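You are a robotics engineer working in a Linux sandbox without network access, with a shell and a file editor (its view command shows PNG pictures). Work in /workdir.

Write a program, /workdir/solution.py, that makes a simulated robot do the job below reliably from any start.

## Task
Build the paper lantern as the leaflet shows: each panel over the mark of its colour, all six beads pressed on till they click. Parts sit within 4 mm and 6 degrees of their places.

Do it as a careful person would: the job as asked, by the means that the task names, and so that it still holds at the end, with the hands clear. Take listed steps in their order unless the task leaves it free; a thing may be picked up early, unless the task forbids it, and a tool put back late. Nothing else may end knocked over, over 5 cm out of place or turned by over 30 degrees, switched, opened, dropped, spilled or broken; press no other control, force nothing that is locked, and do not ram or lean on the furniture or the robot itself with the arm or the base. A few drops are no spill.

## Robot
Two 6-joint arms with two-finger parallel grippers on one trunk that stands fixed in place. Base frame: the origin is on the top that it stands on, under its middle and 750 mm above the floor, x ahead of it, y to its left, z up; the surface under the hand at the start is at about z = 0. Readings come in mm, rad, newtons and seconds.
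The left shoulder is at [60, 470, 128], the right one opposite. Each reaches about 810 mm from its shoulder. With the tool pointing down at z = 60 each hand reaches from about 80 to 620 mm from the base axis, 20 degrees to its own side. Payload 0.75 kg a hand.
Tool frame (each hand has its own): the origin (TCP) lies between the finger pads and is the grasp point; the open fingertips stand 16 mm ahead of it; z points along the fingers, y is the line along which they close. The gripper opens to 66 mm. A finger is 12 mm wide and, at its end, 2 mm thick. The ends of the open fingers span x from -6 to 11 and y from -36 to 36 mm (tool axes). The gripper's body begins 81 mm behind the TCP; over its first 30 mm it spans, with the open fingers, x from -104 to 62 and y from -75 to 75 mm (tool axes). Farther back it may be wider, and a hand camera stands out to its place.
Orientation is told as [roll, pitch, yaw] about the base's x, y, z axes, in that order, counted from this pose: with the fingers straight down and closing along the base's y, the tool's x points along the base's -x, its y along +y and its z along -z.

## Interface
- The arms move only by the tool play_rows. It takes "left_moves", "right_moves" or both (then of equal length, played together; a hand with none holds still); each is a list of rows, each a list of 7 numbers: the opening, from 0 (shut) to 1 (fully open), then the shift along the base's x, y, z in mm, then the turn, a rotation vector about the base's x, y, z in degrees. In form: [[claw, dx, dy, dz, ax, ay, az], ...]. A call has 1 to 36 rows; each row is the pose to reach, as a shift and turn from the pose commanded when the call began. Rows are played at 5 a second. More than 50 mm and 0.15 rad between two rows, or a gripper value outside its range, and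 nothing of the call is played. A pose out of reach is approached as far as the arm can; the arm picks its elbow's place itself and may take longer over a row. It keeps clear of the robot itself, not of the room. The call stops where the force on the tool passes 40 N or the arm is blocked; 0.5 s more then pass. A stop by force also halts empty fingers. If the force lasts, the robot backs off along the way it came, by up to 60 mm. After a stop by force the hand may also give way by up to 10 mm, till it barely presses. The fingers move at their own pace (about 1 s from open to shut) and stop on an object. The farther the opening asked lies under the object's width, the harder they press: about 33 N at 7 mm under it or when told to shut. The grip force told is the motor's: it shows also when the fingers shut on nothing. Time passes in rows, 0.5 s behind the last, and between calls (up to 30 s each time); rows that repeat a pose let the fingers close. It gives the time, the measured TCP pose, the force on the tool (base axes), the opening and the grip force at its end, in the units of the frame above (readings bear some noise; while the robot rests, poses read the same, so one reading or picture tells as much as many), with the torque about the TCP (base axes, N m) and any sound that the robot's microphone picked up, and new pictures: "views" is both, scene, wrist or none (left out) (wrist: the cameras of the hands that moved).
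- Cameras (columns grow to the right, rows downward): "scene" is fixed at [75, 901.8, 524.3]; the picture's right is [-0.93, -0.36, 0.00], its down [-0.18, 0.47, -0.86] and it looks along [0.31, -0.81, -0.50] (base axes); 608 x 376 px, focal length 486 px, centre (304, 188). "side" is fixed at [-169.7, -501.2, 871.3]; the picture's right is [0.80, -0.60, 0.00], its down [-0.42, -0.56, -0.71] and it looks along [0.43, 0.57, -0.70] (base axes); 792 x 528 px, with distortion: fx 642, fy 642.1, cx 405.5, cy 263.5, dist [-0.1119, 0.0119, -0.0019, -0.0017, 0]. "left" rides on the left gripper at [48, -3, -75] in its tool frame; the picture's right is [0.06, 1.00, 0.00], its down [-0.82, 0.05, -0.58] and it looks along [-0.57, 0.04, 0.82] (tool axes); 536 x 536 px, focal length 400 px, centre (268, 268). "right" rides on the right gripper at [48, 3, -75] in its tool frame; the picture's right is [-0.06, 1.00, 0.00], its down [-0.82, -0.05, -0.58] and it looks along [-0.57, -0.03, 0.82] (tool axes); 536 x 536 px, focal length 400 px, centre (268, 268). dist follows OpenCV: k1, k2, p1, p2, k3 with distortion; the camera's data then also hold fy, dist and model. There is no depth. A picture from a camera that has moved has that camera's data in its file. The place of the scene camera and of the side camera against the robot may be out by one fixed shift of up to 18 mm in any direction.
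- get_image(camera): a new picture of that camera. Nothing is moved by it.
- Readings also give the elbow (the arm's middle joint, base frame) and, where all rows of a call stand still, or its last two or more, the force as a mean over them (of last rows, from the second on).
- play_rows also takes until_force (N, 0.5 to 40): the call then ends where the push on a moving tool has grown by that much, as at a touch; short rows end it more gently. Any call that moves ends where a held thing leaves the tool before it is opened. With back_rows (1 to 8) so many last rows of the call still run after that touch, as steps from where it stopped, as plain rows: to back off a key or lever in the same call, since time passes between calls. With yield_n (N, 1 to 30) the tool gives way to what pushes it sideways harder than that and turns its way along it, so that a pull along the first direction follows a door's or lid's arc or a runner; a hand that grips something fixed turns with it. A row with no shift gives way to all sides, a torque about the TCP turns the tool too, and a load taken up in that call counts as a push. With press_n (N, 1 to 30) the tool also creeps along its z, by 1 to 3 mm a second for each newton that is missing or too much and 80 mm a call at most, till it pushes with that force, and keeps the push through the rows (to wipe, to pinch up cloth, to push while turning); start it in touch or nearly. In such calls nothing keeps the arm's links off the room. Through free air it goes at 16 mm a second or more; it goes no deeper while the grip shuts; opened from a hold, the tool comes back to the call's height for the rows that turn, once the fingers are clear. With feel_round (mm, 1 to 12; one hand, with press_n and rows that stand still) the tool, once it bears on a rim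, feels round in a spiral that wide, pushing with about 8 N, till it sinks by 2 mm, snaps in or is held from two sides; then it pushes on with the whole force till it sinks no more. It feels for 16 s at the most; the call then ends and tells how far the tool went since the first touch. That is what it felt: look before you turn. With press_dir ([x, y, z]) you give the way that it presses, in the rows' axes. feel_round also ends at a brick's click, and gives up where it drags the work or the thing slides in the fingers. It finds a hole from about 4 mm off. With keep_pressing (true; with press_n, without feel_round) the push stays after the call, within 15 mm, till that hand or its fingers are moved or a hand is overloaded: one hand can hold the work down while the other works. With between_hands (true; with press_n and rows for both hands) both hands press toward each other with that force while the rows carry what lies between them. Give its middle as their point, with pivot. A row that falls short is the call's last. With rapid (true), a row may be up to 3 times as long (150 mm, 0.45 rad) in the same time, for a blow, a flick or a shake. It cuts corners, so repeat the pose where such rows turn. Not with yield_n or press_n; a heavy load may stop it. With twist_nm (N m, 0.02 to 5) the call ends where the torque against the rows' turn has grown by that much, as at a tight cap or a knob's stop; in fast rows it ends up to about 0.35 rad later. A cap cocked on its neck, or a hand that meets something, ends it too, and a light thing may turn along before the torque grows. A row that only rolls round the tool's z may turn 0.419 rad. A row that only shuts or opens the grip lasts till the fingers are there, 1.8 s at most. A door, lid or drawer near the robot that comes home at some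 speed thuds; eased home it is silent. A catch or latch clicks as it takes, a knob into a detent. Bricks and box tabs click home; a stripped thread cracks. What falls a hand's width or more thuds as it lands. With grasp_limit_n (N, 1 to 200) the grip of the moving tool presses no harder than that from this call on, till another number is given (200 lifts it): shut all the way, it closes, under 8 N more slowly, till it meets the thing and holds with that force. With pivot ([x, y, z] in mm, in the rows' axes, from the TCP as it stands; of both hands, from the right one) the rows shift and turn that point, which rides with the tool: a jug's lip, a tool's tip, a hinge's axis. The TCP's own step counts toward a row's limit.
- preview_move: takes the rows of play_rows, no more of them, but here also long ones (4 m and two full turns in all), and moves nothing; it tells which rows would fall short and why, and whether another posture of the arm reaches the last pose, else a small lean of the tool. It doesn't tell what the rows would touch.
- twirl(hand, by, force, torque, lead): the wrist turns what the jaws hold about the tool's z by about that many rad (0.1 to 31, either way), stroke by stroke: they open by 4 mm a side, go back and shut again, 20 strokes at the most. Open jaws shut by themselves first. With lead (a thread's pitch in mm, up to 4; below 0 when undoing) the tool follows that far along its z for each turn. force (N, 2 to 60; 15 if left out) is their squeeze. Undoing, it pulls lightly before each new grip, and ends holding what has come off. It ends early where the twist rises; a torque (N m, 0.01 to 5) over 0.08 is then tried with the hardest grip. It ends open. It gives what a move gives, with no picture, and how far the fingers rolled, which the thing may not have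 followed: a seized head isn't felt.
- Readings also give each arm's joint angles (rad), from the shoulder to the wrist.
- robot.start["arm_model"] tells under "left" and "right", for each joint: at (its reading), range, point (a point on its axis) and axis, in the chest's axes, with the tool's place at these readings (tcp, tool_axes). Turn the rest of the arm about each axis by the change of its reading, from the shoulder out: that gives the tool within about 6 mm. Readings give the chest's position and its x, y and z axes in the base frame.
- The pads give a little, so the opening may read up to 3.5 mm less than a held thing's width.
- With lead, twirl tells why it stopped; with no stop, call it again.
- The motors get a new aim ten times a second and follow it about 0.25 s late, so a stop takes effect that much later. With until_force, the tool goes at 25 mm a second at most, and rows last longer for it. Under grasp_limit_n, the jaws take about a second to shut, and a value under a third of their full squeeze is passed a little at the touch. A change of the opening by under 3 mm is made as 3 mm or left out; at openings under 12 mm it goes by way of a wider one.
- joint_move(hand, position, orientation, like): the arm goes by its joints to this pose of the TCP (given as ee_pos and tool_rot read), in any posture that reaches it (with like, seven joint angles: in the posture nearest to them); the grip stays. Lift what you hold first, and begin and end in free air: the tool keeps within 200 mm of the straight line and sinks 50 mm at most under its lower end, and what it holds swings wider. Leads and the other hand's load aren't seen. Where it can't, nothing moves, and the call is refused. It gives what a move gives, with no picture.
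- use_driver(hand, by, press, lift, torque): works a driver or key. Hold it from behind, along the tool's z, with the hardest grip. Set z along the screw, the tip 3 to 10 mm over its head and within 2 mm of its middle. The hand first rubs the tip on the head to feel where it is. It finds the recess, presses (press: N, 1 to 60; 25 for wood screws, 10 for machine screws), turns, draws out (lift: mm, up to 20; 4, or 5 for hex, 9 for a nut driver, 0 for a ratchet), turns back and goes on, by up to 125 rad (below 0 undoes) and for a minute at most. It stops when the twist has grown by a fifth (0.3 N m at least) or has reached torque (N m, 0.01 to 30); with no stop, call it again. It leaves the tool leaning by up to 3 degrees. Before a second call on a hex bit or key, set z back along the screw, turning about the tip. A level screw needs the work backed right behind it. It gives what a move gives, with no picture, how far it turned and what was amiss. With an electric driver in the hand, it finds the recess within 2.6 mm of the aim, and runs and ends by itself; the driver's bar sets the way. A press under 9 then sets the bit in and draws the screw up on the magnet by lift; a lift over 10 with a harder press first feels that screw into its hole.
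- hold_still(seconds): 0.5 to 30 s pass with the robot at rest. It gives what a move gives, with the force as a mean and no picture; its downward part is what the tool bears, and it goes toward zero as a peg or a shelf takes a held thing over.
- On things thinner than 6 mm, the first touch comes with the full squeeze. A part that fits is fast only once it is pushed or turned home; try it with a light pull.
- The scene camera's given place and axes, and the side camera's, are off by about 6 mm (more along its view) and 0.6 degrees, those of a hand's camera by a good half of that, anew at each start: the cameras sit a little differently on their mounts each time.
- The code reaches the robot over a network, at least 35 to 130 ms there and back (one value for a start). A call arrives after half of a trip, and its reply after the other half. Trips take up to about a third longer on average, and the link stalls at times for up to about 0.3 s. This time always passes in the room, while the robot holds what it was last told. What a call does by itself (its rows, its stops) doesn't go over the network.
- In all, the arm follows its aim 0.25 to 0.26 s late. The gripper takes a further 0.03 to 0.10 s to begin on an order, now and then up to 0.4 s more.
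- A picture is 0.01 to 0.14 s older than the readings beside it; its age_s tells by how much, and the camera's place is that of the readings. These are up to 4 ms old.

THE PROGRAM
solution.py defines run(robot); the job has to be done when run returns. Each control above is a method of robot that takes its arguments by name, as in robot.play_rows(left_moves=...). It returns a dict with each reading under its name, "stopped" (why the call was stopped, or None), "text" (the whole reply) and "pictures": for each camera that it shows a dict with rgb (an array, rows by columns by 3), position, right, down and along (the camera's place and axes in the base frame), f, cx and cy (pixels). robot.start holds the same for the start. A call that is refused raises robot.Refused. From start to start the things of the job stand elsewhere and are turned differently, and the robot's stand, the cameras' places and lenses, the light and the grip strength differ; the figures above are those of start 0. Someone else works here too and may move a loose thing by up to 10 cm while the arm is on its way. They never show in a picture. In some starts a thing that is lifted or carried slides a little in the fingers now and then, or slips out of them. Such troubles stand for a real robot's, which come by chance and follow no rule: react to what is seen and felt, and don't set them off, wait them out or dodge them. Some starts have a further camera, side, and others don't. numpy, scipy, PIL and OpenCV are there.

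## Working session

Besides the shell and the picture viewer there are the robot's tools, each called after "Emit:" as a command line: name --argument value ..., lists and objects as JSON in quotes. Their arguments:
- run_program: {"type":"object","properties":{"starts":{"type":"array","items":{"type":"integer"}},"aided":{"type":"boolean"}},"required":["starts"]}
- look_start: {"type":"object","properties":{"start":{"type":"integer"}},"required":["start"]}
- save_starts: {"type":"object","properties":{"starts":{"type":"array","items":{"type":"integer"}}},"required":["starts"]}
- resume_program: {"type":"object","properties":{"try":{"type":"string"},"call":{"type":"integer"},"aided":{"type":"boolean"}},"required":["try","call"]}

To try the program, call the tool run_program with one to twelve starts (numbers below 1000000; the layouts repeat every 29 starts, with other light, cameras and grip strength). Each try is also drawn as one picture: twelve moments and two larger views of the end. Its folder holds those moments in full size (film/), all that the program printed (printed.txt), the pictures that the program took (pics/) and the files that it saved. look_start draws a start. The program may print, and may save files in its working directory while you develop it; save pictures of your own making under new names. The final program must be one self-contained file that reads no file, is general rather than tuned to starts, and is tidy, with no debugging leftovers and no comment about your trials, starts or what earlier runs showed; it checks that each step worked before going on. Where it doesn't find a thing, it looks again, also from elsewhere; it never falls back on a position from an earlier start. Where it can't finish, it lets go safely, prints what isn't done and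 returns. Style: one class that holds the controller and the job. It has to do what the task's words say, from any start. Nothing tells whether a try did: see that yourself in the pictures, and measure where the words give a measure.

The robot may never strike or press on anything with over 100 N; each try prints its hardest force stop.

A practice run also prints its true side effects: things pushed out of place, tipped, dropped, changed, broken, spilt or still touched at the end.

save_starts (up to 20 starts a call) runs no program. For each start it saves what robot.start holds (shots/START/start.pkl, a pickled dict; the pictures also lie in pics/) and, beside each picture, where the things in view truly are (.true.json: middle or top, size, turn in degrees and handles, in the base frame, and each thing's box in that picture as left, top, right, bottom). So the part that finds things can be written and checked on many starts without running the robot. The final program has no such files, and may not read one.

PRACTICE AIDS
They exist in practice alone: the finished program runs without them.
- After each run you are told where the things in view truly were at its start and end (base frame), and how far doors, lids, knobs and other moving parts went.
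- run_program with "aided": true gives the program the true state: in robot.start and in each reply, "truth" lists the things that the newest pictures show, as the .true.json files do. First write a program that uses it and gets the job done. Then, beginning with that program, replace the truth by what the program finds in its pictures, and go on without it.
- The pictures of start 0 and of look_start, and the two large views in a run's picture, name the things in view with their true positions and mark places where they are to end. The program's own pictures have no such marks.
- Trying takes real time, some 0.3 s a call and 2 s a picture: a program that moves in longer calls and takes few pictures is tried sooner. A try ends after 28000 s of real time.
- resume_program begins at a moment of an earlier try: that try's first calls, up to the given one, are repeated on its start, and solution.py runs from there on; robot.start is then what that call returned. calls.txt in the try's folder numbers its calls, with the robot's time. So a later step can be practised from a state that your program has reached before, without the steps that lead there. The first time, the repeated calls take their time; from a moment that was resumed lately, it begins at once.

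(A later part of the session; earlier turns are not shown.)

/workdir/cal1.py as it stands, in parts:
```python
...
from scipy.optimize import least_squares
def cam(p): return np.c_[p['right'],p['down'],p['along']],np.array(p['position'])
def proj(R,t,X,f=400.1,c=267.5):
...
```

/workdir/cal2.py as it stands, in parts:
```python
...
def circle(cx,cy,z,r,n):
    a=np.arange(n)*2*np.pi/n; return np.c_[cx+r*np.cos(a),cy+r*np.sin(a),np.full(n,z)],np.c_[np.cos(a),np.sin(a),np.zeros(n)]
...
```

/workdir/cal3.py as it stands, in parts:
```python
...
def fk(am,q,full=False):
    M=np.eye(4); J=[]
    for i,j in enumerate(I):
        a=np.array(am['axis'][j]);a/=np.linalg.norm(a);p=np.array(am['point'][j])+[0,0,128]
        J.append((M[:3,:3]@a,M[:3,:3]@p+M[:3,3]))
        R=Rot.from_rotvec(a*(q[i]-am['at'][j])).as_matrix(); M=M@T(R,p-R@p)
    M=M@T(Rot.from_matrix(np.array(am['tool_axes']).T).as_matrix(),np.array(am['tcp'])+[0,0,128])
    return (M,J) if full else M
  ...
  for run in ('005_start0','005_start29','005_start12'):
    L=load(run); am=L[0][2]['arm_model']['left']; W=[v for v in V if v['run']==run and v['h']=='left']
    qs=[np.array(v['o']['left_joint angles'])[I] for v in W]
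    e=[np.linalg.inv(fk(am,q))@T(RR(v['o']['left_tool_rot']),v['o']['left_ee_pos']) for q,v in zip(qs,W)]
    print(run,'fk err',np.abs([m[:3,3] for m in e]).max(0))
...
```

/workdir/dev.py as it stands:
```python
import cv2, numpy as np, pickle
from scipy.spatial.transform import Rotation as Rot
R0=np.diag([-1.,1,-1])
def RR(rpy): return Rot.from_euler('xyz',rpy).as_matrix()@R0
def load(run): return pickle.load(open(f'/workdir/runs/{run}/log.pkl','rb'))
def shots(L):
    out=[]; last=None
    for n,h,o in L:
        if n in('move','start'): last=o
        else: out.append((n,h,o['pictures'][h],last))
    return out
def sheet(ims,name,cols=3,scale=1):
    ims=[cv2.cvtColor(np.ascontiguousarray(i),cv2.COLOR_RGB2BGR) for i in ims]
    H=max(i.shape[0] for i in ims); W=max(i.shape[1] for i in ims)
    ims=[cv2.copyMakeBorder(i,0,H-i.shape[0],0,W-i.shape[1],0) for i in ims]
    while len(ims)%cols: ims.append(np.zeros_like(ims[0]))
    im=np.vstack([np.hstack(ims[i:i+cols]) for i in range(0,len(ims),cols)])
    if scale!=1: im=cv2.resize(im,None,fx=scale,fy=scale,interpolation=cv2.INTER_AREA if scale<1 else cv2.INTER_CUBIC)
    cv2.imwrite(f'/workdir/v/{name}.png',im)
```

```bash
cd /workdir
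mkdir -p src; cat > src/a_head.py <<'E'
"""Builds the paper lantern: posts, candle, roof, beads, then the red, yellow and green panels."""
import itertools

import cv2
import numpy as np
from scipy.spatial.transform import Rotation

HANDS = ("left", "right")
JOINTS = [0, 1, 3, 4, 5, 6]
UP = np.array([0.0, 0.0, 1.0])
OPENING = 66.0

# The kit, in mm. A part's frame has its origin under its middle; a hexagon has a corner on x.
BASE_TOP = 32.0
POST_CIRCLE = 82.0
SLOT_APOTHEM = 72.3
ROOF_THICK = 8.0

# Colour weights that are higher inside a feature than around it.
TINT = {"red": (1.0, -0.6, -0.4), "yellow": (0.3, 0.7, -0.8), "green": (-0.6, 1.0, -0.2),
        "dark": (-0.4, -0.3, -0.3), "any": (0.0, 0.0, 0.0)}


# ---------------------------------------------------------------- geometry

def pose(rot=None, pos=(0, 0, 0)):
    out = np.eye(4)
    out[:3, 3] = pos
    if rot is not None:
        out[:3, :3] = rot
    return out


def rotation(vector):
    return cv2.Rodrigues(np.asarray(vector, float))[0]


def rotvec(rot):
    return Rotation.from_matrix(rot[:3, :3]).as_rotvec()


def yawed(angle, pos=(0, 0, 0)):
    return pose(rotation(UP * angle), pos)


def yaw_of(frame):
    return np.arctan2(frame[1, 0], frame[0, 0])


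def inverse(frame):
    return pose(frame[:3, :3].T, -frame[:3, :3].T @ frame[:3, 3])


def apply(frame, points):
    return np.asarray(points, float) @ frame[:3, :3].T + frame[:3, 3]


def shifted(frame, shift):
    return pose(frame[:3, :3], frame[:3, 3] + shift)


def nudged(frame, step):
    """The frame turned about its own origin by step[:3] and shifted by step[3:]."""
    return pose(rotation(step[:3]) @ frame[:3, :3], frame[:3, 3] + step[3:])


def gap(start, end):
    """The step that nudges start into end."""
    return np.r_[rotvec(end[:3, :3] @ start[:3, :3].T), end[:3, 3] - start[:3, 3]]


def unit(vectors):
    return vectors / np.maximum(np.linalg.norm(vectors, axis=-1, keepdims=True), 1e-9)


def wrap(angle, period=2 * np.pi):
    return (angle + period / 2) % period - period / 2


def level(angle):
    return np.array([np.cos(angle), np.sin(angle), 0.0])


def tool_pose(pos, heading, lean=0.0, roll=0.0):
    """Fingers down, then leaning out along the heading; at roll 0 the camera is behind them."""
    rot = rotation(UP * heading) @ rotation([0, -lean, 0]) @ np.diag([-1.0, 1.0, -1.0])
    return pose(rot @ rotation(UP * roll), pos)


def lever(point, origin):
    """Maps a (turn, shift) step about origin to the same step about point."""
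    out = np.eye(6)
    out[3:, :3] = np.cross(np.eye(3), point - origin).T
    return out

E
cat > src/b_vision.py <<'E'

# ---------------------------------------------------------------- edge models
# A model is an array with one row a point: place, outward normal, normal of its face, tint.

def edge_points(places, outward, face, tint):
    places = np.asarray(places, float)
    return np.hstack([places] + [np.broadcast_to(part, places.shape)
                                 for part in (outward, face, TINT[tint])])


def placed(model, frame):
    rot = frame[:3, :3].T
    return np.hstack([apply(frame, model[:, :3]), model[:, 3:6] @ rot, model[:, 6:9] @ rot,
                      model[:, 9:]])


def circle_edge(centre, radius, count, tint, outward=1):
    spokes = np.array([level(a) for a in np.arange(count) * 2 * np.pi / count])
    return edge_points(centre + radius * spokes, outward * spokes, UP, tint)


def box_edge(centre, along, across, corner, tint, spacing=5.0):
    """The outline of a rectangle with the two half sides given, leaving out its corners."""
    face = unit(np.cross(along, across))
    sides = []
    for side, other in ((along, across), (across, along)):
        half = max(np.linalg.norm(side) - corner, 0.0)
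        steps = np.linspace(-half, half, int(2 * half / spacing) + 2)[:, None] * unit(np.array(side))
        for sign in (1, -1):
            out = sign * np.array(other, float)
            sides.append(edge_points(centre + steps + out, unit(out), face, tint))
    return np.vstack(sides)


def hexagon_edge(height):
    rim = [(84.9, y, height) for y in np.linspace(-42, 42, 12)]
    return edge_points(rim, (1, 0, 0), UP, "any")


def side_angle(side):
    return np.pi / 6 + side * np.pi / 3


def base_marks(colours):
    return np.vstack([placed(box_edge((53, 0, BASE_TOP), (8.15, 0, 0), (0, 22.2, 0), 5, colour),
                             yawed(side_angle(side))) for side, colour in enumerate(colours)])


def base_model(colours):
    parts = [base_marks(colours), circle_edge((0, 0, 39.6), 24.2, 36, "yellow")]
    for side, colour in enumerate(colours):
        wall = [box_edge((85.2, 0, 19.8), (0, 25.3, 0), (0, 0, 7.45), 3, colour),
                box_edge((SLOT_APOTHEM, 0, BASE_TOP), (5.55, 0, 0), (0, 31.25, 0), 4, "dark", 7),
                hexagon_edge(BASE_TOP)]
        parts.append(placed(np.vstack(wall), yawed(side_angle(side))))
        parts.append(circle_edge(POST_CIRCLE * level(side * np.pi / 3) + BASE_TOP * UP, 7.9, 16, "dark"))
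    return np.vstack(parts)


# ---------------------------------------------------------------- pictures
# A view is a dict: rgb, soft (smoothed), cam (the camera's pose), f, middle (pixel), hand, q.

def project(view, points):
    local = apply(inverse(view["cam"]), points)
    return local[..., :2] / np.maximum(local[..., 2:], 1e-3) * view["f"] + view["middle"]


def sight(view, pixels):
    """Unit lines of sight through these pixels."""
    flat = (np.asarray(pixels, float) - view["middle"]) / view["f"]
    return unit(np.concatenate([flat, np.ones_like(flat[..., :1])], -1) @ view["cam"][:3, :3].T)


def on_level(view, pixels, height):
    rays, eye = sight(view, pixels), view["cam"][:3, 3]
    return eye + rays * (height - eye[2]) / np.minimum(rays[..., 2:], -1e-3)


def sample(image, pixels):
    pixels = pixels.astype(np.float32)
    return cv2.remap(image, pixels[..., 0], pixels[..., 1], cv2.INTER_LINEAR,
                     borderMode=cv2.BORDER_REPLICATE)


def in_sight(view, pixels):
    """Which pixels lie in the picture and clear of the fingers."""
    return cv2.remap(view["free"], *np.atleast_2d(pixels[..., 0].astype(np.float32),
                                                  pixels[..., 1].astype(np.float32)),
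                     cv2.INTER_NEAREST).reshape(pixels.shape[:-1]) > 0


def find_edges(view, model, reach):
    """Looks across each visible model point for its edge, up to reach pixels away.

    Gives the points that were looked for, the edges' normals in the picture, how far along these
    the edges lie, and which were found."""
    facing = (unit(view["cam"][:3, 3] - model[:, :3]) * model[:, 6:9]).sum(1) > 0.22
    model = model[facing & in_sight(view, project(view, model[:, :3]))]
    if not len(model):
        return np.zeros((0, 3)), np.zeros((0, 2)), np.zeros(0), np.zeros(0, bool)
    points, tint = model[:, :3], model[:, 9:]
    pixels = project(view, points)
    along = unit(project(view, points + 0.1 * np.cross(model[:, 6:9], model[:, 3:6])) - pixels)
    normal = along[:, ::-1] * (1, -1)
    normal *= np.sign(((project(view, points + 0.1 * model[:, 3:6]) - pixels) * normal).sum(1))[:, None]
    steps = np.arange(-reach - 1.5, reach + 1.6, 0.5)
    across = pixels[:, None] + steps[:, None] * normal[:, None]
    profile = sum(sample(view["soft"], across + k * along[:, None]) for k in (-1, 0, 1)) / 3
    change = profile[:, :-2] - profile[:, 2:]
    slope = np.where(tint.any(1)[:, None], (change * tint[:, None]).sum(2),
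                     0.6 * np.linalg.norm(change, axis=2))
    steps = steps[1:-1]
    best = (slope * np.exp(-0.5 * (steps / reach) ** 2))[:, 1:-1].argmax(1) + 1
    before, peak, after = (slope[np.arange(len(best)), best + k] for k in (-1, 0, 1))
    offset = steps[best] + 0.5 * np.clip(0.5 * (before - after)
                                         / np.minimum(before - 2 * peak + after, -1e-6), -1, 1)
    return points, normal, offset, (peak > 4) & (peak >= before) & (peak >= after)


def fit_pose(views, shape, frame, reaches=(6, 4, 2), slack=(1.0, 1.0, 1.0, 99, 99, 99), hidden=None):
    """Fits a part's pose to the edges in the views.

    shape is a model, or gives one for a camera place in the part's frame. slack says how far each
    of turn and shift may be from the pose given; hidden(view, points) marks covered points.
    Gives the pose, the share and number of points that fit, and the fit's information matrix."""
    first, prior = frame, np.diag(1 / np.square(slack))
    for reach in reaches:
        rows, offsets, looked = [], [], 0
        for view in views:
            eye = apply(inverse(frame), view["cam"][:3, 3])
            model = placed(shape(eye) if callable(shape) else shape, frame)
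            if hidden:
                model = model[~hidden(view, model[:, :3])]
            points, normal, offset, found = find_edges(view, model, reach)
            looked += len(points)
            points, normal = points[found], normal[found]
            local = apply(inverse(view["cam"]), points)
            pull = np.c_[normal, -(normal * local[:, :2]).sum(1) / local[:, 2]] * view["f"] / local[:, 2:]
            pull = pull @ view["cam"][:3, :3].T
            rows.append(np.c_[np.cross(points - frame[:3, 3], pull), pull])
            offsets.append(offset[found])
        rows, offsets, step = np.vstack(rows), np.concatenate(offsets), np.zeros(6)
        for scale in (reach, reach / 2, reach / 4, reach / 5, reach / 5):
            weight = 1 / (1 + ((offsets - rows @ step) / scale) ** 2) / max(1.0, reach / 2) ** 2
            information = rows.T @ (rows * weight[:, None])
            step = np.linalg.solve(information + prior,
                                   rows.T @ (weight * offsets) - prior @ gap(first, frame))
        frame = nudged(frame, step)
    good = int((np.abs(offsets - rows @ step) < 0.9).sum())
    return frame, good / max(looked, 1), good, information


def colour_masks(view):
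    hue, saturation, value = cv2.split(cv2.cvtColor(view["soft"] / 255, cv2.COLOR_RGB2HSV))
    return {"yellow": (hue > 42) & (hue < 75) & (saturation > 0.3) & (value > 0.55),
            "green": (hue > 100) & (hue < 175) & (saturation > 0.22) & (value > 0.3),
            "red": (np.abs(wrap(hue, 360)) < 16) & (saturation > 0.45) & (value > 0.55)}


def find_base(view):
    """Guesses at the base's pose and its marks' colours from patches of the marks' size."""
    patches = []
    for colour, mask in colour_masks(view).items():
        mask = cv2.morphologyEx(mask.astype(np.uint8), cv2.MORPH_OPEN, np.ones((3, 3)))
        for outline in cv2.findContours(mask, cv2.RETR_LIST, cv2.CHAIN_APPROX_NONE)[0]:
            flat = on_level(view, outline[:, 0], BASE_TOP)[:, :2].astype(np.float32)
            centre, size, turn = cv2.minAreaRect(flat)
            if 30 < max(size) < 56 and 10 < min(size) < 24:
                patches.append((colour, np.array(centre), np.radians(turn + 90 * (size[0] > size[1]))))
    guesses = []
    for (_, centre, across), flip in itertools.product(patches, (0, np.pi)):
        marks = np.array([53 * level(across + flip + k * np.pi / 3)[:2] for k in range(6)])
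        pairs = [(k, patch) for k in range(6) for patch in patches
                 if np.linalg.norm(centre - marks[0] + marks[k] - patch[1]) < 14]
        colours = {k % 3: patch[0] for k, patch in pairs}
        if len(set(colours.values())) == 2 and len(colours) == 2:
            colours[3 - sum(colours)] = ({"red", "yellow", "green"} - set(colours.values())).pop()
        if len(pairs) >= 3 and len(set(colours.values())) == 3:
            middle = np.mean([patch[1] - marks[k] for k, patch in pairs], 0)
            guesses.append((len(pairs), yawed(across + flip - np.pi / 6, (*middle, 0)),
                            [colours[k % 3] for k in range(6)]))
    return [guess[1:] for guess in sorted(guesses, key=lambda guess: -guess[0])[:3]]

E
cat > src/c_control.py <<'E'

class LanternBuilder:
    """The controller and the job."""

    def __init__(self, robot):
        self.robot = robot
        self.reply = robot.start
        chest = np.array(robot.start["chest position"], float)
        self.arms = {}
        for hand in HANDS:
            model = robot.start["arm_model"][hand]
            self.arms[hand] = {
                "zero": np.array(model["at"])[JOINTS],
                "range": np.array(model["range"])[JOINTS],
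                "axes": unit(np.array(model["axis"])[JOINTS]),
                "points": np.array(model["point"])[JOINTS] + chest,
                "tool": pose(Rotation.from_matrix(np.transpose(model["tool_axes"])).as_matrix(),
                             model["tcp"] + chest),
                # What calibration finds: joint offsets, the stand's and the camera's true places.
                "offsets": np.zeros(6), "stand": np.eye(4), "mount": np.eye(4),
                # Half the dead band of each joint, and where in it the command lies.
                "band": np.array([4.5, 10.0, 8.0, 3.0, 3.5, 4.0]) / 1000, "lead": np.zeros(6),
                "claw": 1.0}
        self.q = {hand: self.arms[hand]["zero"] for hand in HANDS}
        self.read(robot.start)
        for hand in HANDS:
            self.arms[hand]["camera"] = (inverse(self.chain(hand, self.q[hand])[0])
                                         @ self.camera_as_read(robot.start["pictures"][hand]))
        self.sightings = []
        self.base, self.colours, self.roof = None, None, None

    # ------------------------------------------------------------ kinematics

    def chain(self, hand, q):
        """The tool's pose as the motors tell it, its Jacobian and the joints' places."""
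        arm, frame = self.arms[hand], np.eye(4)
        axes, points = np.zeros((6, 3)), np.zeros((6, 3))
        for k, (axis, point, angle) in enumerate(zip(arm["axes"], arm["points"], q - arm["zero"])):
            axes[k], points[k] = frame[:3, :3] @ axis, apply(frame, point)
            rot = rotation(axis * angle)
            frame = frame @ pose(rot, point - rot @ point)
        frame = frame @ arm["tool"]
        return frame, np.vstack([axes.T, np.cross(axes, frame[:3, 3] - points).T]), points

    def solve(self, hand, target, q):
        """The joint angles near q that read as this pose, or None."""
        for _ in range(25):
            frame, jacobian, _ = self.chain(hand, q)
            error = gap(frame, target) * (200, 200, 200, 1, 1, 1)
            if np.abs(error).max() < 0.01:
                return q
            jacobian[:3] *= 200
            step = np.linalg.solve(jacobian.T @ jacobian + 4 * np.eye(6), jacobian.T @ error)
            q = q + step * min(1.0, 0.5 / np.abs(step).max())
        return None

    def tool(self, hand, q=None):
        """Where the tool truly is."""
        arm = self.arms[hand]
        return arm["stand"] @ self.chain(hand, (self.q[hand] if q is None else q) + arm["offsets"])[0]

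    def camera(self, hand, q=None):
        return self.tool(hand, q) @ self.arms[hand]["camera"] @ self.arms[hand]["mount"]

    def shoulder(self, hand):
        return self.arms[hand]["points"][1]

    def bearing(self, hand, pos):
        away = pos[:2] - self.shoulder(hand)[:2]
        return np.arctan2(away[1], away[0])

    def posture(self, hand, target, near=None, stretch=592.0):
        """Joint angles that truly put the tool at the target, well inside the arm's limits."""
        arm = self.arms[hand]
        wrist = target[:3, 3] - 200 * target[:3, 2]
        if np.linalg.norm(wrist - self.shoulder(hand)) > stretch:
            return None
        if near is None:
            bearing = self.bearing(hand, wrist)
            near = np.array([bearing * arm["axes"][0, 2], 0.0, 1.6, 0.0, 1.5, 0.0])
            turned = rotvec(inverse(self.chain(hand, near)[0]) @ target)[2]
            near[5] = turned * np.sign(arm["axes"][5] @ arm["tool"][:3, 2])
        q = self.solve(hand, inverse(arm["stand"]) @ target, near + arm["offsets"])
        if q is None:
            return None
        q = q - arm["offsets"]
        q[5] = wrap(q[5])
        inside = (q > arm["range"][:, 0] + 0.04).all() and (q < arm["range"][:, 1] - 0.04).all()
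        return q if inside and q[4] > 0.25 and q[2] > 0.3 else None

    def line(self, hand, target, start=None, step=12.0):
        """Postures along the straight way to the target, or None if it leaves the arm's reach."""
        q = self.q[hand] if start is None else start
        first = self.tool(hand, q)
        way = gap(first, target)
        count = int(max(np.linalg.norm(way[3:]) / step, np.linalg.norm(way[:3]) * 250 / step)) + 1
        path = []
        for k in range(1, count + 1):
            before, q = q, self.posture(hand, nudged(first, way * k / count), q, stretch=600.0)
            if q is None or np.abs(q - before).max() > 1.0:
                return None
            path.append(q)
        return path

    def swing(self, hand, end, start=None, step=36.0):
        """Postures along the straight way in joint space."""
        start = self.q[hand] if start is None else start
        frames = [self.chain(hand, q)[0] for q in np.linspace(start, end, 7)]
        speeds = np.array([gap(a, b) for a, b in zip(frames, frames[1:])]) * 6
        count = max(np.linalg.norm(speeds[:, 3:], axis=1).max(),
                    np.linalg.norm(speeds[:, :3], axis=1).max() * 330) / step
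        return list(np.linspace(start, end, int(count) + 2)[1:])

    # ------------------------------------------------------------ motion

    def read(self, reply):
        self.reply = reply
        for hand in HANDS:
            rot = Rotation.from_euler("xyz", reply[hand + "_tool_rot"]).as_matrix()
            frame = pose(rot @ np.diag([-1.0, 1.0, -1.0]), reply[hand + "_ee_pos"])
            angles = np.array(reply[hand + "_joint angles"])[JOINTS]
            q = self.solve(hand, frame, angles)
            self.q[hand] = angles if q is None else q

    def send(self, hand, start, commands, **options):
        """Plays joint commands as rows counted from the command start; False if it was stopped."""
        for k in range(0, len(commands), 36):
            first = self.chain(hand, commands[k - 1] if k else start)[0]
            steps = [gap(first, self.chain(hand, q)[0]) for q in commands[k:k + 36]]
            rows = [[self.arms[hand]["claw"], *step[3:].tolist(), *np.degrees(step[:3]).tolist()]
                    for step in steps]
            self.read(self.robot.play_rows(**{hand + "_moves": rows}, **options))
            if self.reply["stopped"]:
                return False
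        return True

    def follow(self, hand, path, rest=1, **options):
        """Takes the arm through these postures, leading each joint by its dead band."""
        arm, before = self.arms[hand], self.q[hand]
        start, commands = before + arm["lead"], []
        for q in path:
            arm["lead"] = np.clip(arm["lead"] + 12 * (q - before), -arm["band"], arm["band"])
            commands.append(q + arm["lead"])
            before = q
        done = self.send(hand, start, commands + commands[-1:] * rest, **options)
        arm["lead"] = np.clip(commands[-1] - self.q[hand], -arm["band"], arm["band"]) * done
        return done

    def settle(self, hand, target, within=0.4, tries=5):
        """Corrects till the tool is at the target."""
        for _ in range(tries):
            error = gap(self.tool(hand), target)
            if max(np.linalg.norm(error[3:5]), abs(error[5]) / 2, 100 * np.linalg.norm(error[:3])) < within:
                return True
            path = self.line(hand, target)
            if path is None:
                return False
            self.follow(hand, path)
        return False

    def measure_bands(self, hand):
        """Finds each joint's dead band from how much a reversal falls short."""
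        arm, stroke = self.arms[hand], 0.035 * np.array([1, 1, -1, 1, 1, 1])
        middle, reached = self.q[hand], []
        start = middle + arm["lead"]
        for sign in (1, -1, 1):
            commands = list(np.linspace(start, middle + sign * stroke, 8)[1:])
            self.send(hand, start, commands + commands[-1:])
            start = commands[-1]
            reached.append(self.q[hand])
        travel = np.abs(np.diff(reached, axis=0)).mean(0)
        arm["band"] = np.clip(np.abs(stroke) - travel / 2, 0.001, 0.025)
        arm["lead"] = arm["band"] * np.sign(stroke)

    def grip(self, hand, width, **options):
        """Sets the fingers to this width and gives the opening that they came to."""
        self.arms[hand]["claw"] = float(np.clip(width / OPENING, 0, 1))
        self.send(hand, self.q[hand], [self.q[hand]] * 3, **options)
        return self.reply[hand + "_opening"]

    # ------------------------------------------------------------ looking

    @staticmethod
    def camera_as_read(picture):
        axes = np.c_[picture["right"], picture["down"], picture["along"]]
        return pose(Rotation.from_matrix(axes).as_matrix(), picture["position"])

    def look(self, hand):
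        picture = self.robot.get_image(camera=hand)["pictures"][hand]
        frame = self.camera_as_read(picture) @ inverse(self.arms[hand]["camera"])
        q = self.solve(hand, frame, self.q[hand])
        if q is not None:
            self.q[hand] = q
        rgb = np.asarray(picture["rgb"], np.float32)
        view = {"hand": hand, "q": self.q[hand], "cam": self.camera(hand), "f": picture["f"],
                "middle": np.array([picture["cx"], picture["cy"]]) - 0.5,
                "soft": cv2.GaussianBlur(rgb, (0, 0), 0.7)}
        view["free"] = self.free_of_fingers(view)
        return view

    def free_of_fingers(self, view):
        hand = view["hand"]
        free = np.zeros(view["soft"].shape[:2], np.uint8)
        free[3:-3, 3:-3] = 1
        half, tool = self.reply[hand + "_opening"] / 2, self.tool(hand)
        outline = np.array([(7.5, -1, 17), (7.5, 3, 17), (-7.5, -1, 17), (17, 22, -30), (17, 70, -45),
                            (-15, 70, -55), (-15, -1, -55), (17, -1, -45)])
        for side in (1, -1):
            finger = apply(tool, (outline + (0, half, 0)) * (1, side, 1))
            cv2.fillConvexPoly(free, cv2.convexHull(project(view, finger).astype(np.int32)), 0)
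        return free

    def viewpoint(self, hand, target, distance, heading, slant, roll=0.0, rise=0.12):
        """The tool's pose from which the camera sees the target slant rad off the vertical."""
        camera = self.arms[hand]["camera"]
        ray = unit(camera[:3, 2] - rise * camera[:3, 1])
        frame = tool_pose((0, 0, 0), heading, slant - np.arccos(ray[2]))
        frame[:3, :3] = rotation(frame[:3, :3] @ ray * roll) @ frame[:3, :3]
        return shifted(frame, target - apply(frame, camera[:3, 3] + ray * distance))

    # ------------------------------------------------------------ calibration

    def calibrate(self):
        """Fits joint offsets, stands, camera mounts and the parts' poses to all sightings."""
        spread = np.r_[np.radians([0.4, 0.5, 0.5, 3, 3, 0.3]), np.radians([0.3, 0.3, 0.1]), 1, 1, 2,
                       np.radians([0.4, 0.4, 0.4]), 4, 4, 4]
        prior = 1 / np.r_[spread, spread, 1e-5, 1e-5, 1, 99, 99, 1e-3, 0.05, 0.05, 1, 99, 99, 20] ** 2
        for _ in range(4):
            state = [np.r_[arm["offsets"], gap(np.eye(4), arm["stand"]), gap(np.eye(4), arm["mount"])]
                     for arm in self.arms.values()]
            normal, pull = np.diag(prior), -prior * np.r_[state[0], state[1], np.zeros(12)]
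            for hand, q, part, seen, covariance in self.sightings:
                camera, frame = self.camera(hand, q), getattr(self, part)
                measured = camera @ seen
                spin = np.kron(np.eye(2), camera[:3, :3])
                tool, jacobian, _ = self.chain(hand, q + self.arms[hand]["offsets"])
                rows = np.zeros((6, 48))
                first, place = 18 * HANDS.index(hand), measured[:3, 3]
                rows[:, first:first + 18] = np.hstack([lever(place, tool[:3, 3]) @ jacobian,
                                                       lever(place, np.zeros(3)),
                                                       lever(place, camera[:3, 3]) @ spin])
                first = 36 if part == "base" else 42
                rows[:, first:first + 6] = -np.eye(6)
                error = gap(measured, frame)
                weight = np.linalg.inv(spin @ covariance @ spin.T + np.diag([1e-6] * 3 + [0.12] * 3))
                weight /= 1 + error @ weight @ error / 40
                normal += rows.T @ weight @ rows
                pull += rows.T @ weight @ error
            step = np.linalg.solve(normal, pull)
            for arm, change in zip(self.arms.values(), step[:36].reshape(2, 18)):
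                arm["offsets"] = arm["offsets"] + change[:6]
                arm["stand"] = nudged(arm["stand"], change[6:12])
                arm["mount"] = nudged(arm["mount"], change[12:])
            self.base = nudged(self.base, step[36:42])
            if self.roof is not None:
                self.roof = nudged(self.roof, step[42:])

    def add_sighting(self, view, part, frame, information):
        spin = np.kron(np.eye(2), view["cam"][:3, :3])
        covariance = spin.T @ np.linalg.inv(information + 1e-6 * np.eye(6)) @ spin
        self.sightings.append((view["hand"], view["q"], part, inverse(view["cam"]) @ frame, covariance))
        self.calibrate()

    def sight_base(self, view):
        """The base's pose in this view with the fit's information, or None."""
        guesses = [] if self.base is None else [(self.base, self.colours)]
        for frame, colours in itertools.chain(guesses, find_base(view)):
            frame = fit_pose([view], base_marks(colours), frame, (10, 6, 4))[0]
            frame, share, count, information = fit_pose([view], base_model(colours), frame, (3, 2))
            if share > 0.55 and count > 120:
                if self.base is None:
                    self.base, self.colours = yawed(yaw_of(frame), frame[:3, 3] * (1, 1, 0)), colours
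                turns = [frame @ yawed(k * np.pi / 3) for k in range(6) if colours[k] == self.colours[0]]
                return min(turns, key=lambda turn: np.abs(gap(turn, self.base)[2])), information
        return None
E
cat > src/z_tail.py <<'E'


def run(robot):
    LanternBuilder(robot).build()
E
cat > build.py <<'E'
import glob
open('/workdir/lantern.py','w').write(''.join(open(f).read() for f in sorted(glob.glob('/workdir/src/*.py'))))
E
cat > devrun.py <<'E'
"""dev wrapper: logging + checkpoints"""
import pickle, numpy as np, time, traceback, shutil
import lantern
from lantern import *
np.set_printoptions(suppress=True,linewidth=170,precision=2)
class Spy:
    def __init__(s,r): s._r=r; s.start=r.start; s.Refused=r.Refused; s.calls=0; s.truth=r.start.get('truth'); s.events=[]
    def __getattr__(s,n):
        f=getattr(s._r,n)
        def g(**k):
            s.calls+=1; o=f(**k)
            if o.get('truth'): s.truth=o['truth']
            extra=[l for l in o['text'].split('\n') if not l.startswith(('left_','right_','time','chest','taken','pictures')) and 'joints allow' not in l]
            if o.get('stopped') or extra: s.events.append((s.calls,o.get('stopped'),extra)); s.say('EVT',s.calls,o.get('time'),o.get('stopped'),extra)
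            return o
        return g
    def say(s,*a):
        with open('dbg.txt','a') as f: print(*a,file=f)
class Dev(LanternBuilder):
    def __init__(s,robot,state=None):
        shutil.copy('/workdir/lantern.py','lantern_used.py')
        r=Spy(robot); s.views=[]
        if state is None: super().__init__(r)
        else:
            s.__dict__.update(pickle.load(open('/workdir/runs/'+state,'rb'))); s.robot=r; r.calls=s.calls0; s.views=[]
    def note(s,*a): s.robot.say(f"[{s.robot.calls} t{s.reply['time']:.0f} v{len(s.views)}]",*[np.round(x,2) if isinstance(x,(float,np.ndarray,np.floating)) else x for x in a])
    def look(s,hand):
        v=super().look(hand); w=dict(v); w['soft']=np.clip(v['soft']+.5,0,255).astype('u1'); w['truth']=s.robot.truth; w['call']=s.robot.calls; w['tool']=s.tool(hand); w['opening']=s.reply[hand+'_opening']; s.views.append(w); return v
    def mark(s,name):
        s.calls0=s.robot.calls; s.note('CHECKPOINT',name)
        pickle.dump({k:v for k,v in s.__dict__.items() if k not in('robot','views')},open(name+'.pkl','wb'))
    def finish(s):
        s.mark('end'); pickle.dump(s.views,open('views.pkl','wb'))
def main(robot,f,state=None):
    b=Dev(robot,state)
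    try: f(b)
    except Exception: tb=traceback.format_exc(); print(tb[-700:]); b.note(tb)
    finally: b.finish()
E
cat >> dev.py <<'E'
import sys; sys.path.insert(0,'/workdir')
np.set_printoptions(suppress=True,linewidth=170,precision=2)
def views(run):
    V=pickle.load(open(f'/workdir/runs/{run}/views.pkl','rb'))
    for v in V: v['rgb']=v['soft']; v['soft']=v['soft'].astype('f4')
    return V
def state(run,name='end'):
    import lantern
    b=object.__new__(lantern.LanternBuilder); b.__dict__.update(pickle.load(open(f'/workdir/runs/{run}/{name}.pkl','rb'))); b.note=lambda *a:print(*a); return b
def draw(v,P,k=1,col=(0,255,255),im=None):
    import lantern
    if im is None: im=cv2.resize(v['rgb'],None,fx=k,fy=k,interpolation=cv2.INTER_CUBIC)
    for u in lantern.project(v,np.asarray(P)[:,:3]):
        if np.abs(u).max()<2000: cv2.circle(im,tuple(((u+.5)*k-.5).round().astype(int).tolist()),1 if k>1 else 0,col,-1)
    return im
E
cat > solution.py <<'E'
import sys; sys.path.insert(0,'/workdir')
from devrun import *
def job(b):
    r=np.radians
    def go(h,T):
        q=b.posture(h,T) if T is not None else None
        if q is None: b.note('no reach'); return False
        b.follow(h,b.swing(h,q),rest=2); return True
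    h='left'
    go(h,b.viewpoint(h,np.array([260,160,32.]),400,r(-55),r(15)))
    b.measure_bands(h); b.note('band',b.arms[h]['band']*1000)
    def sb(h):
        v=b.look(h); s=b.sight_base(v)
        if s is None: b.note('no base'); return
        e=gap(b.base,s[0]); b.add_sighting(v,'base',*s); b.note(h,'pre',np.degrees(e[:3]),e[3:],'q',v['q'])
    sb(h); c=b.base[:3,3]+[0,0,32]; be=b.bearing(h,c)
    for d,hd,sl,ro in [(260,0,5,0),(250,60,25,40),(250,70,20,-30),(300,0,45,0),(250,-60,25,30),(260,-70,15,-50),(210,0,10,0),(330,-30,5,0),(230,30,20,0)]:
        if go(h,b.viewpoint(h,c,d,be+r(hd),r(sl),r(ro))): sb(h)
    a=b.arms[h]; b.note('cal',np.degrees(a['offsets']),gap(np.eye(4),a['stand'])*([57.3]*3+[1]*3),gap(np.eye(4),a['mount'])*([57.3]*3+[1]*3),b.base[:3,3],np.degrees(yaw_of(b.base)))
    for p in ([300,100,200],[200,250,170],[400,400,260]):
        T=tool_pose(p,b.bearing(h,np.array(p))); go(h,T)
        for k in range(4):
            b.note('err',gap(b.tool(h),T)*([57.3]*3+[1]*3)); b.follow(h,b.line(h,T))
        T=shifted(T,[0,0,-30]); b.follow(h,b.line(h,T,step=5)); b.note('down',gap(b.tool(h),T)*([57.3]*3+[1]*3))
        q=b.q[h]; b.look(h); b.note('pic-read',gap(b.tool(h,q),b.tool(h))*([57.3]*3+[1]*3))
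    for tg,d,hd,sl in [([440,430,90],300,0,35),([440,430,90],300,-50,30),([280,400,10],330,0,10),([280,540,10],330,20,10)]:
        if go(h,b.viewpoint(h,np.array(tg,float),d,r(hd),r(sl))): b.look(h)
    h='right'; go(h,tool_pose([350,-400,300],0)); go(h,tool_pose([250,-200,280],r(55))); b.measure_bands(h); b.note('band',b.arms[h]['band']*1000)
    be=b.bearing(h,c)
    for d,hd,sl,ro in [(400,0,35,0),(300,0,45,0),(330,-25,45,40),(330,25,45,-40)]:
        if go(h,b.viewpoint(h,c,d,be+r(hd),r(sl),r(ro))): sb(h)
    ro=[np.array(t['centre']) for t in b.robot.start['truth'] if 'roof' in t['name']][0]; be=b.bearing(h,ro)
    for d,hd,sl in [(350,0,10),(240,0,10),(240,-50,30),(240,50,35),(220,0,55)]:
        if go(h,b.viewpoint(h,ro,d,be+r(hd),r(sl))): b.look(h)
    pa=np.mean([t['centre'] for t in b.robot.start['truth'] if 'panel' in t['name']],0)
    for d,hd,sl in [(300,0,50),(320,45,40),(320,75,25),(240,20,60)]:
        if go(h,b.viewpoint(h,pa+[0,0,30],d,r(hd),r(sl))): b.look(h)
    # photograph the right hand
    go('right',tool_pose([300,-60,260],r(60))); 
    for ro,w in ((0,66),(90,66),(90,12),(140,12)):
        go('right',tool_pose([300,-60,260],r(60),0,r(ro))); b.grip('right',w)
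        if ro==0: go('left',b.viewpoint('left',np.array([300,-60,350.]),330,r(-75),r(88)))
        b.look('left'); b.views[-1]['other']=b.tool('right'); b.views[-1]['oq']=b.q['right']
def run(robot): main(robot,job)
E
python3 build.py; python3 -c "import lantern"
```

```text
(no output)
```

Emit:
run_program --starts '[0]' --aided true

```text
start 0: the program ran to its end; ended at 142 s after 93 calls; force stops 0; side effects: none; picture: runs/008_start0/film.png
truly, at the start (base frame, mm): lantern base middle [234.0, 203.0, 20.0], turned -173.0 degrees; bamboo post middle [470.0, 505.0, 90.0], turned -90.0 degrees; bamboo post middle [470.0, 430.0, 90.0], turned -90.0 degrees; bamboo post middle [470.0, 355.0, 90.0], turned -90.0 degrees; bamboo post middle [410.0, 505.0, 90.0], turned -90.0 degrees; bamboo post middle [410.0, 430.0, 90.0], turned -90.0 degrees; bamboo post middle [410.0, 355.0, 90.0], turned -90.0 degrees; battery candle middle [300.0, 439.0, 42.0], turned -79.0 degrees; lantern roof middle [239.0, -147.0, 30.0], turned 104.0 degrees; red lantern panel middle [468.0, -69.0, 84.0], turned -90.0 degrees; yellow lantern panel middle [422.0, -69.0, 84.0], turned -90.0 degrees; green lantern panel middle [376.0, -69.0, 84.0], turned -90.0 degrees; red lantern panel middle [422.0, -159.0, 84.0], turned -90.0 degrees; yellow lantern panel middle [376.0, -159.0, 84.0], turned -90.0 degrees; green lantern panel middle [468.0, -159.0, 84.0], turned -90.0 degrees; gold bead middle [358.0, 330.0, 18.0], turned 153.0 degrees
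truly, at the end (base frame, mm): lantern base middle [234.0, 203.0, 20.0], turned -173.0 degrees; bamboo post middle [470.0, 505.0, 90.0], turned -90.0 degrees; bamboo post middle [470.0, 430.0, 90.0], turned -90.0 degrees; bamboo post middle [470.0, 355.0, 90.0], turned -90.0 degrees; bamboo post middle [410.0, 505.0, 90.0], turned -90.0 degrees; bamboo post middle [410.0, 430.0, 90.0], turned -90.0 degrees; bamboo post middle [410.0, 355.0, 90.0], turned -90.0 degrees; battery candle middle [300.0, 439.0, 42.0], turned -79.0 degrees; lantern roof middle [239.0, -147.0, 30.0], turned 104.0 degrees; red lantern panel middle [468.0, -69.0, 84.0], turned -90.0 degrees; yellow lantern panel middle [422.0, -69.0, 84.0], turned -90.0 degrees; green lantern panel middle [376.0, -69.0, 84.0], turned -90.0 degrees; red lantern panel middle [422.0, -159.0, 84.0], turned -90.0 degrees; yellow lantern panel middle [376.0, -159.0, 84.0], turned -90.0 degrees; green lantern panel middle [468.0, -159.0, 84.0], turned -90.0 degrees; gold bead middle [358.0, 330.0, 18.0], turned 153.0 degrees
```

```bash
cd /workdir; cat runs/008_start0/dbg.txt | cut -c1-220
```

```text
[4 t9 v0] band [ 2.86 11.91 10.44  2.34  4.69  3.25]
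[5 t9 v1] left pre [ 2.13 -0.86 -0.02] [ 0.    0.   -2.28] q [1.06 0.03 1.21 0.06 2.18 0.11]
[7 t11 v2] left pre [0.24 0.11 0.07] [-0.02 -0.63 -0.  ] q [ 1.    0.12  1.56 -0.02  1.89  0.02]
[9 t13 v3] left pre [0.08 0.06 0.04] [1.16 0.67 0.63] q [ 1.24  0.02  1.76 -0.14  1.69  0.67]
[11 t17 v4] left pre [-0.   -0.11 -0.06] [-1.12 -0.88 -0.4 ] q [ 1.07 -0.29  2.03  0.09  1.23  1.76]
[13 t22 v5] left pre [ 0.12 -0.06  0.02] [0.11 0.27 0.85] q [ 1.01 -0.83  2.38 -0.03  1.33  0.03]
[15 t26 v6] left pre [-0.07  0.09  0.08] [ 0.21 -0.16  0.32] q [ 0.89 -0.35  2.12 -0.15  1.2  -1.59]
[17 t29 v7] left pre [ 0.11  0.09 -0.04] [-0.07  0.14 -0.06] q [ 0.85  0.11  1.59 -0.01  1.86 -0.55]
[19 t31 v8] left pre [ 0.03 -0.04  0.02] [-0.3   0.31 -0.25] q [ 1.    0.09  1.76 -0.03  1.65  0.01]
[21 t34 v9] left pre [-0.15  0.07  0.01] [-0.09 -0.27 -0.05] q [ 1.08  0.07  1.38 -0.21  2.08 -0.48]
[23 t37 v10] left pre [-0.05 -0.01 -0.02] [-0.02  0.06 -0.08] q [ 1.04 -0.12  1.91  0.02  1.51  0.56]
[23 t37 v10] cal [ 0.   -0.17  0.09  1.74 -1.6   0.08] [-0.04  0.02 -0.    0.   -0.    0.05] [ 0.   -0.02 -0.17 -1.36 -0.61 -4.43] [236.89 200.3   -0.  ] -53.91
[24 t39 v10] err [-1.11 -1.11 -0.71  1.88  0.4   6.62]
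[25 t40 v10] err [-0.74 -0.68  0.08 -1.26  0.51  6.58]
[26 t41 v10] err [ 0.05  0.31  0.08 -1.25 -2.11 -0.98]
[27 t42 v10] err [-0.06 -0.04  0.09 -1.36 -1.31 -2.08]
[29 t45 v10] down [-0.16 -0.11 -0.2   0.06 -0.07  0.13]
[30 t45 v11] pic-read [-0.1  -0.02 -0.09 -0.46 -0.03 -0.12]
[31 t47 v11] err [ 0.38  0.55 -0.06  0.37 -4.58 -6.42]
[32 t48 v11] err [ 1.02  0.82  0.01 -1.45 -0.49 -3.02]
[33 t49 v11] err [-0.02 -0.32 -0.09  0.48  0.62  0.48]
[34 t50 v11] err [ 0.69  0.26  0.01  0.69  0.9  -1.29]
[36 t53 v11] down [-0.08 -0.03  0.01  0.48  1.27  1.87]
[37 t53 v12] pic-read [-0.04 -0.02 -0.06 -0.3   0.26 -0.17]
[38 t56 v12] err [-0.04 -0.25  0.14 -3.64  4.15  2.84]
[39 t57 v12] err [-0.12 -0.34  0.15 -2.07  2.23  2.76]
[40 t58 v12] err [-0.   -0.37 -0.42 -0.32 -0.2   0.36]
[41 t59 v12] err [ 0.07  0.33 -0.09 -0.13 -1.1  -0.6 ]
[43 t62 v12] down [ 0.08  0.34  0.14  2.29 -0.42 -2.09]
[44 t62 v13] pic-read [ 0.01 -0.03 -0.12 -0.11 -0.18  0.08]
[57 t82 v17] band [4.33 7.29 6.06 3.45 2.13 4.07]
[57 t82 v17] no reach
[59 t85 v18] right pre [ 0.57  0.53 -1.58] [-1.7   3.71 -1.36] q [ 1.33  0.5   1.04 -0.01  1.33  0.02]
[61 t88 v19] right pre [-0.15  0.36  0.09] [-4.17 -1.   -1.44] q [1.43 0.35 1.27 0.04 1.04 1.14]
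[63 t93 v20] right pre [0.03 0.17 0.06] [-0.1  -0.14 -0.39] q [ 1.24  0.34  1.22 -0.07  1.16 -1.06]
[77 t116 v27] no reach
[93 t142 v32] CHECKPOINT end
```

```bash
cd /workdir; cat > solution.py <<'E'
import sys; sys.path.insert(0,'/workdir')
from devrun import *
def job(b):
    h='left'; cmd=[b.q[h]]; log=[]; S=np.array([1,1,-1,1,1,1.]); rng=np.random.default_rng(0)
    def go(qs,tag):
        b.send(h,cmd[0],list(qs)); cmd[0]=qs[-1]; log.append((tag,cmd[0],b.q[h],np.array(b.reply['left_joint angles'])[JOINTS],b.reply['time'],b.reply['left_ft_force'],b.reply['left_torque']))
    for p in ([250,180,170],[310,80,200]):
        t=b.posture(h,tool_pose(p,b.bearing(h,np.array(p)))); go(b.swing(h,t,cmd[0]),'far')
        go(np.linspace(t,t+.016*S,8)[1:],'pre')
        for k in range(14): go([cmd[0]+.0012*S],'tiny')
        for k in range(8): go(np.linspace(cmd[0],cmd[0]+.004*S,9)[1:],'slow')
        for k in range(14): go(np.linspace(cmd[0],cmd[0]-.003*S,3)[1:],'back')
        for mode in range(3):
            for k in range(6):
                tt=t+rng.normal(0,.008,6); amp=np.array([8,16,14,7,8,8])/1000*S
                if mode==0: seq=[(-1)**i*a for i,a in enumerate(np.linspace(1,0,12))]
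                if mode==1: seq=np.repeat([(-1)**i*a for i,a in enumerate(np.linspace(1,0,12))],2)
                if mode==2: seq=np.repeat([(-1)**i*a for i,a in enumerate(np.linspace(.8,0,11))],3)
                go([tt+amp*a for a in seq]+[tt],f'dith{mode}')
    pickle.dump(log,open('log.pkl','wb'))
def run(robot): main(robot,job)
E
```

```text
(no output)
```

Emit:
run_program --starts '[0]' --aided true

```text
start 0: the program ran to its end; ended at 285 s after 112 calls; force stops 0; side effects: none; picture: runs/009_start0/film.png
truly, at the start (base frame, mm): lantern base middle [234.0, 203.0, 20.0], turned -173.0 degrees; bamboo post middle [470.0, 505.0, 90.0], turned -90.0 degrees; bamboo post middle [470.0, 430.0, 90.0], turned -90.0 degrees; bamboo post middle [470.0, 355.0, 90.0], turned -90.0 degrees; bamboo post middle [410.0, 505.0, 90.0], turned -90.0 degrees; bamboo post middle [410.0, 430.0, 90.0], turned -90.0 degrees; bamboo post middle [410.0, 355.0, 90.0], turned -90.0 degrees; battery candle middle [300.0, 439.0, 42.0], turned -79.0 degrees; lantern roof middle [239.0, -147.0, 30.0], turned 104.0 degrees; red lantern panel middle [468.0, -69.0, 84.0], turned -90.0 degrees; yellow lantern panel middle [422.0, -69.0, 84.0], turned -90.0 degrees; green lantern panel middle [376.0, -69.0, 84.0], turned -90.0 degrees; red lantern panel middle [422.0, -159.0, 84.0], turned -90.0 degrees; yellow lantern panel middle [376.0, -159.0, 84.0], turned -90.0 degrees; green lantern panel middle [468.0, -159.0, 84.0], turned -90.0 degrees; gold bead middle [358.0, 330.0, 18.0], turned 153.0 degrees
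truly, at the end (base frame, mm): lantern base middle [234.0, 203.0, 20.0], turned -173.0 degrees; bamboo post middle [470.0, 505.0, 90.0], turned -90.0 degrees; bamboo post middle [470.0, 430.0, 90.0], turned -90.0 degrees; bamboo post middle [470.0, 355.0, 90.0], turned -90.0 degrees; bamboo post middle [410.0, 505.0, 90.0], turned -90.0 degrees; bamboo post middle [410.0, 430.0, 90.0], turned -90.0 degrees; bamboo post middle [410.0, 355.0, 90.0], turned -90.0 degrees; battery candle middle [300.0, 439.0, 42.0], turned -79.0 degrees; lantern roof middle [239.0, -147.0, 30.0], turned 104.0 degrees; red lantern panel middle [468.0, -69.0, 84.0], turned -90.0 degrees; yellow lantern panel middle [422.0, -69.0, 84.0], turned -90.0 degrees; green lantern panel middle [376.0, -69.0, 84.0], turned -90.0 degrees; red lantern panel middle [422.0, -159.0, 84.0], turned -90.0 degrees; yellow lantern panel middle [376.0, -159.0, 84.0], turned -90.0 degrees; green lantern panel middle [468.0, -159.0, 84.0], turned -90.0 degrees; gold bead middle [358.0, 330.0, 18.0], turned 153.0 degrees
```

```bash
cd /workdir; python3 -c "
from dev import *
np.set_printoptions(precision=1,linewidth=200)
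L=load('009_start0'); S=np.array([1,1,-1,1,1,1.])
from itertools import groupby
for tag,g in groupby(L,lambda l:l[0]):
    g=list(g); E=np.array([(l[1]-l[2])*S*1000 for l in g])
    if tag.startswith('dith'): print(tag,'mean',E.mean(0),'std',E.std(0))
    elif len(g)==1: print(tag,E[0])
    else:
        print(tag,'cmd-q')
        for j in range(6): print('  ',' '.join('%5.1f'%x for x in E[:,j]))
print(np.std([(l[2]-l[3])*1000 for l in L],0))
"
```

```text
far [ 14.1  15.   11.1 -10.2   3.1   4.7]
pre [ 6.4 12.  24.5 -1.5  5.6 10.2]
tiny cmd-q
     6.5   7.7   4.5   5.8   6.8   8.6   9.6   7.7   7.1   6.5   7.5   6.3   6.8   7.9
    10.8  11.5   8.7   9.6   7.7   9.0  10.0  10.7  11.7  12.6  13.5  14.4  11.8  13.5
    22.6  22.5  21.1  21.5  19.0  20.0  20.6  21.2  22.1  23.3  24.2  24.4  23.3  24.8
    -2.6  -1.4  -0.4   0.8  -7.2  -7.0  -5.8  -5.6  -4.4  -3.3  -2.1  -6.2  -6.1  -4.9
     3.3   3.7   4.3   5.1   0.8   1.7   2.5   3.6   4.8   6.4   7.5   6.4   4.1   5.1
     3.6   4.8   1.7   2.9   6.5   8.4   9.4  10.7  10.1   9.5  10.5   8.2   8.7   9.8
slow cmd-q
    11.0   7.7   8.4   8.9   7.7   6.2   6.0   4.7
    13.6  12.1  12.7  18.1  10.2  13.2  12.5  10.8
    25.3  22.8  24.0  29.2  22.8  24.3  24.1  21.9
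    -3.0  -8.8  -5.0  -3.2  -5.2  -1.3   1.7  -3.9
     7.4   4.1   7.0  10.9   2.0   4.6   5.7   5.0
    15.2   9.2  10.9  11.8  10.8  12.2   5.0   6.8
back cmd-q
     1.6  -1.1  -0.7  -1.3   2.4  -0.4  -1.7   2.9   3.0   1.1   4.9   1.2  -0.7  -0.3
     7.5   4.0   1.4  -1.5  -5.3  -7.4  -8.2  -8.0  -5.6  -8.3 -12.3  -8.0  -9.9  -9.9
    18.5  14.8  12.6  11.6   7.3   7.0   4.1   7.1   9.1   7.7   4.4   8.7   7.1   4.3
    -6.9  -5.4  -8.3  -5.6  -8.4  -8.2  -7.1  -9.7 -12.2  -9.8 -12.7 -11.3  -9.2  -9.9
     2.0   5.4   2.8   8.1   2.4   2.8  -1.4  -0.9   3.5   1.3  -1.0   4.7   3.9  -2.2
     3.7   0.7  -0.8   0.2   1.8   0.7  -3.4  -0.6  -0.3   3.0   2.8  -0.3  -4.1  -1.2
dith0 mean [ 5.5  2.1 15.8 -9.   2.6  6. ] std [0.9 2.4 2.2 1.6 2.2 1.9]
dith1 mean [ 5.9  3.6 16.3 -7.1  5.5  7.4] std [1.6 1.9 1.7 0.9 1.8 1.8]
dith2 mean [ 5.6  2.1 15.7 -7.2  2.9  7.8] std [1.4 1.  1.6 1.3 1.6 3.5]
far [ 9.4 16.4 41.  -1.  17.5 -0.2]
pre [ 6.3 12.7 35.  -7.3 13.5  4.6]
tiny cmd-q
     8.3   8.4   9.3   8.5   7.0   8.1   6.1   5.1   6.2   5.4   4.7   6.2   7.2   7.4
    11.8   6.6   7.7   7.5   9.0   9.8  10.5   7.2   8.1   6.8   6.7   7.7   9.1   9.6
    33.9  25.0  26.0  26.0  28.3  29.0  30.4  27.7  28.4  28.5  29.3  30.4  31.9  32.0
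    -9.1  -7.9  -6.8  -5.6  -4.5  -3.3  -2.2  -1.1   0.1   1.1   2.3  -7.5  -6.3  -5.2
    14.6   6.1   7.2   8.6  10.7  11.8  13.8   9.6  10.6  11.2  12.4  15.9  17.3  14.1
     6.5   7.4   8.3   8.5   7.0   8.1   6.1   7.0   8.1   6.2   5.5   6.4   7.4   8.5
slow cmd-q
     5.4   3.7   7.4   6.7   8.4   7.5   8.0   9.5
    14.0   8.9   1.8   6.5   9.0  12.2   3.1   7.0
    37.8  31.0  20.7  26.8  29.0  31.7  23.7  27.5
    -1.5   3.0  -2.3  -1.5  -5.8  -0.0  -5.7  -1.9
    18.7  13.2   5.3  15.1  12.1  15.7   9.5  13.5
     6.4   4.5   8.9   7.2   9.9  10.1  11.1  12.6
back cmd-q
     6.4   3.4   0.2  -1.3  -4.2  -3.0  -2.3  -0.6  -0.6  -0.6   2.0   1.7  -0.8  -0.3
     3.6  -0.5  -3.8  -6.0  -9.1 -11.6 -14.0 -16.7 -18.6 -19.2 -10.5 -12.9 -14.9 -17.8
    24.0  18.9  15.5  14.2  18.2  18.0  18.8  14.8  12.6   9.3  22.2  20.5  18.6  15.1
    -4.9  -4.0  -6.0  -5.1  -4.8  -7.5  -8.3 -10.9  -9.5 -11.4 -12.0 -14.8  -5.7  -7.7
    10.3   8.4   5.2   2.9   9.8   8.9   8.8   8.3   7.7   3.9  12.9  10.4  10.3   0.4
     9.5   4.0   0.8  -2.3  -4.3  -2.9  -1.9  -1.1  -0.7  -2.6  -2.3  -1.6  -5.2  -4.9
dith0 mean [ 3.5 -3.2 20.3 -6.9  8.1  2.1] std [2.1 5.1 3.5 1.2 4.4 3.6]
dith1 mean [ 3.7 -3.3 18.6 -7.9  7.2  2. ] std [1.3 2.  2.8 1.4 2.4 1.6]
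dith2 mean [ 4.3 -7.  18.  -7.8  7.1  1.9] std [0.9 2.2 0.4 0.6 3.1 2.6]
[0.7 0.8 1.  0.8 1.1 1. ]
```

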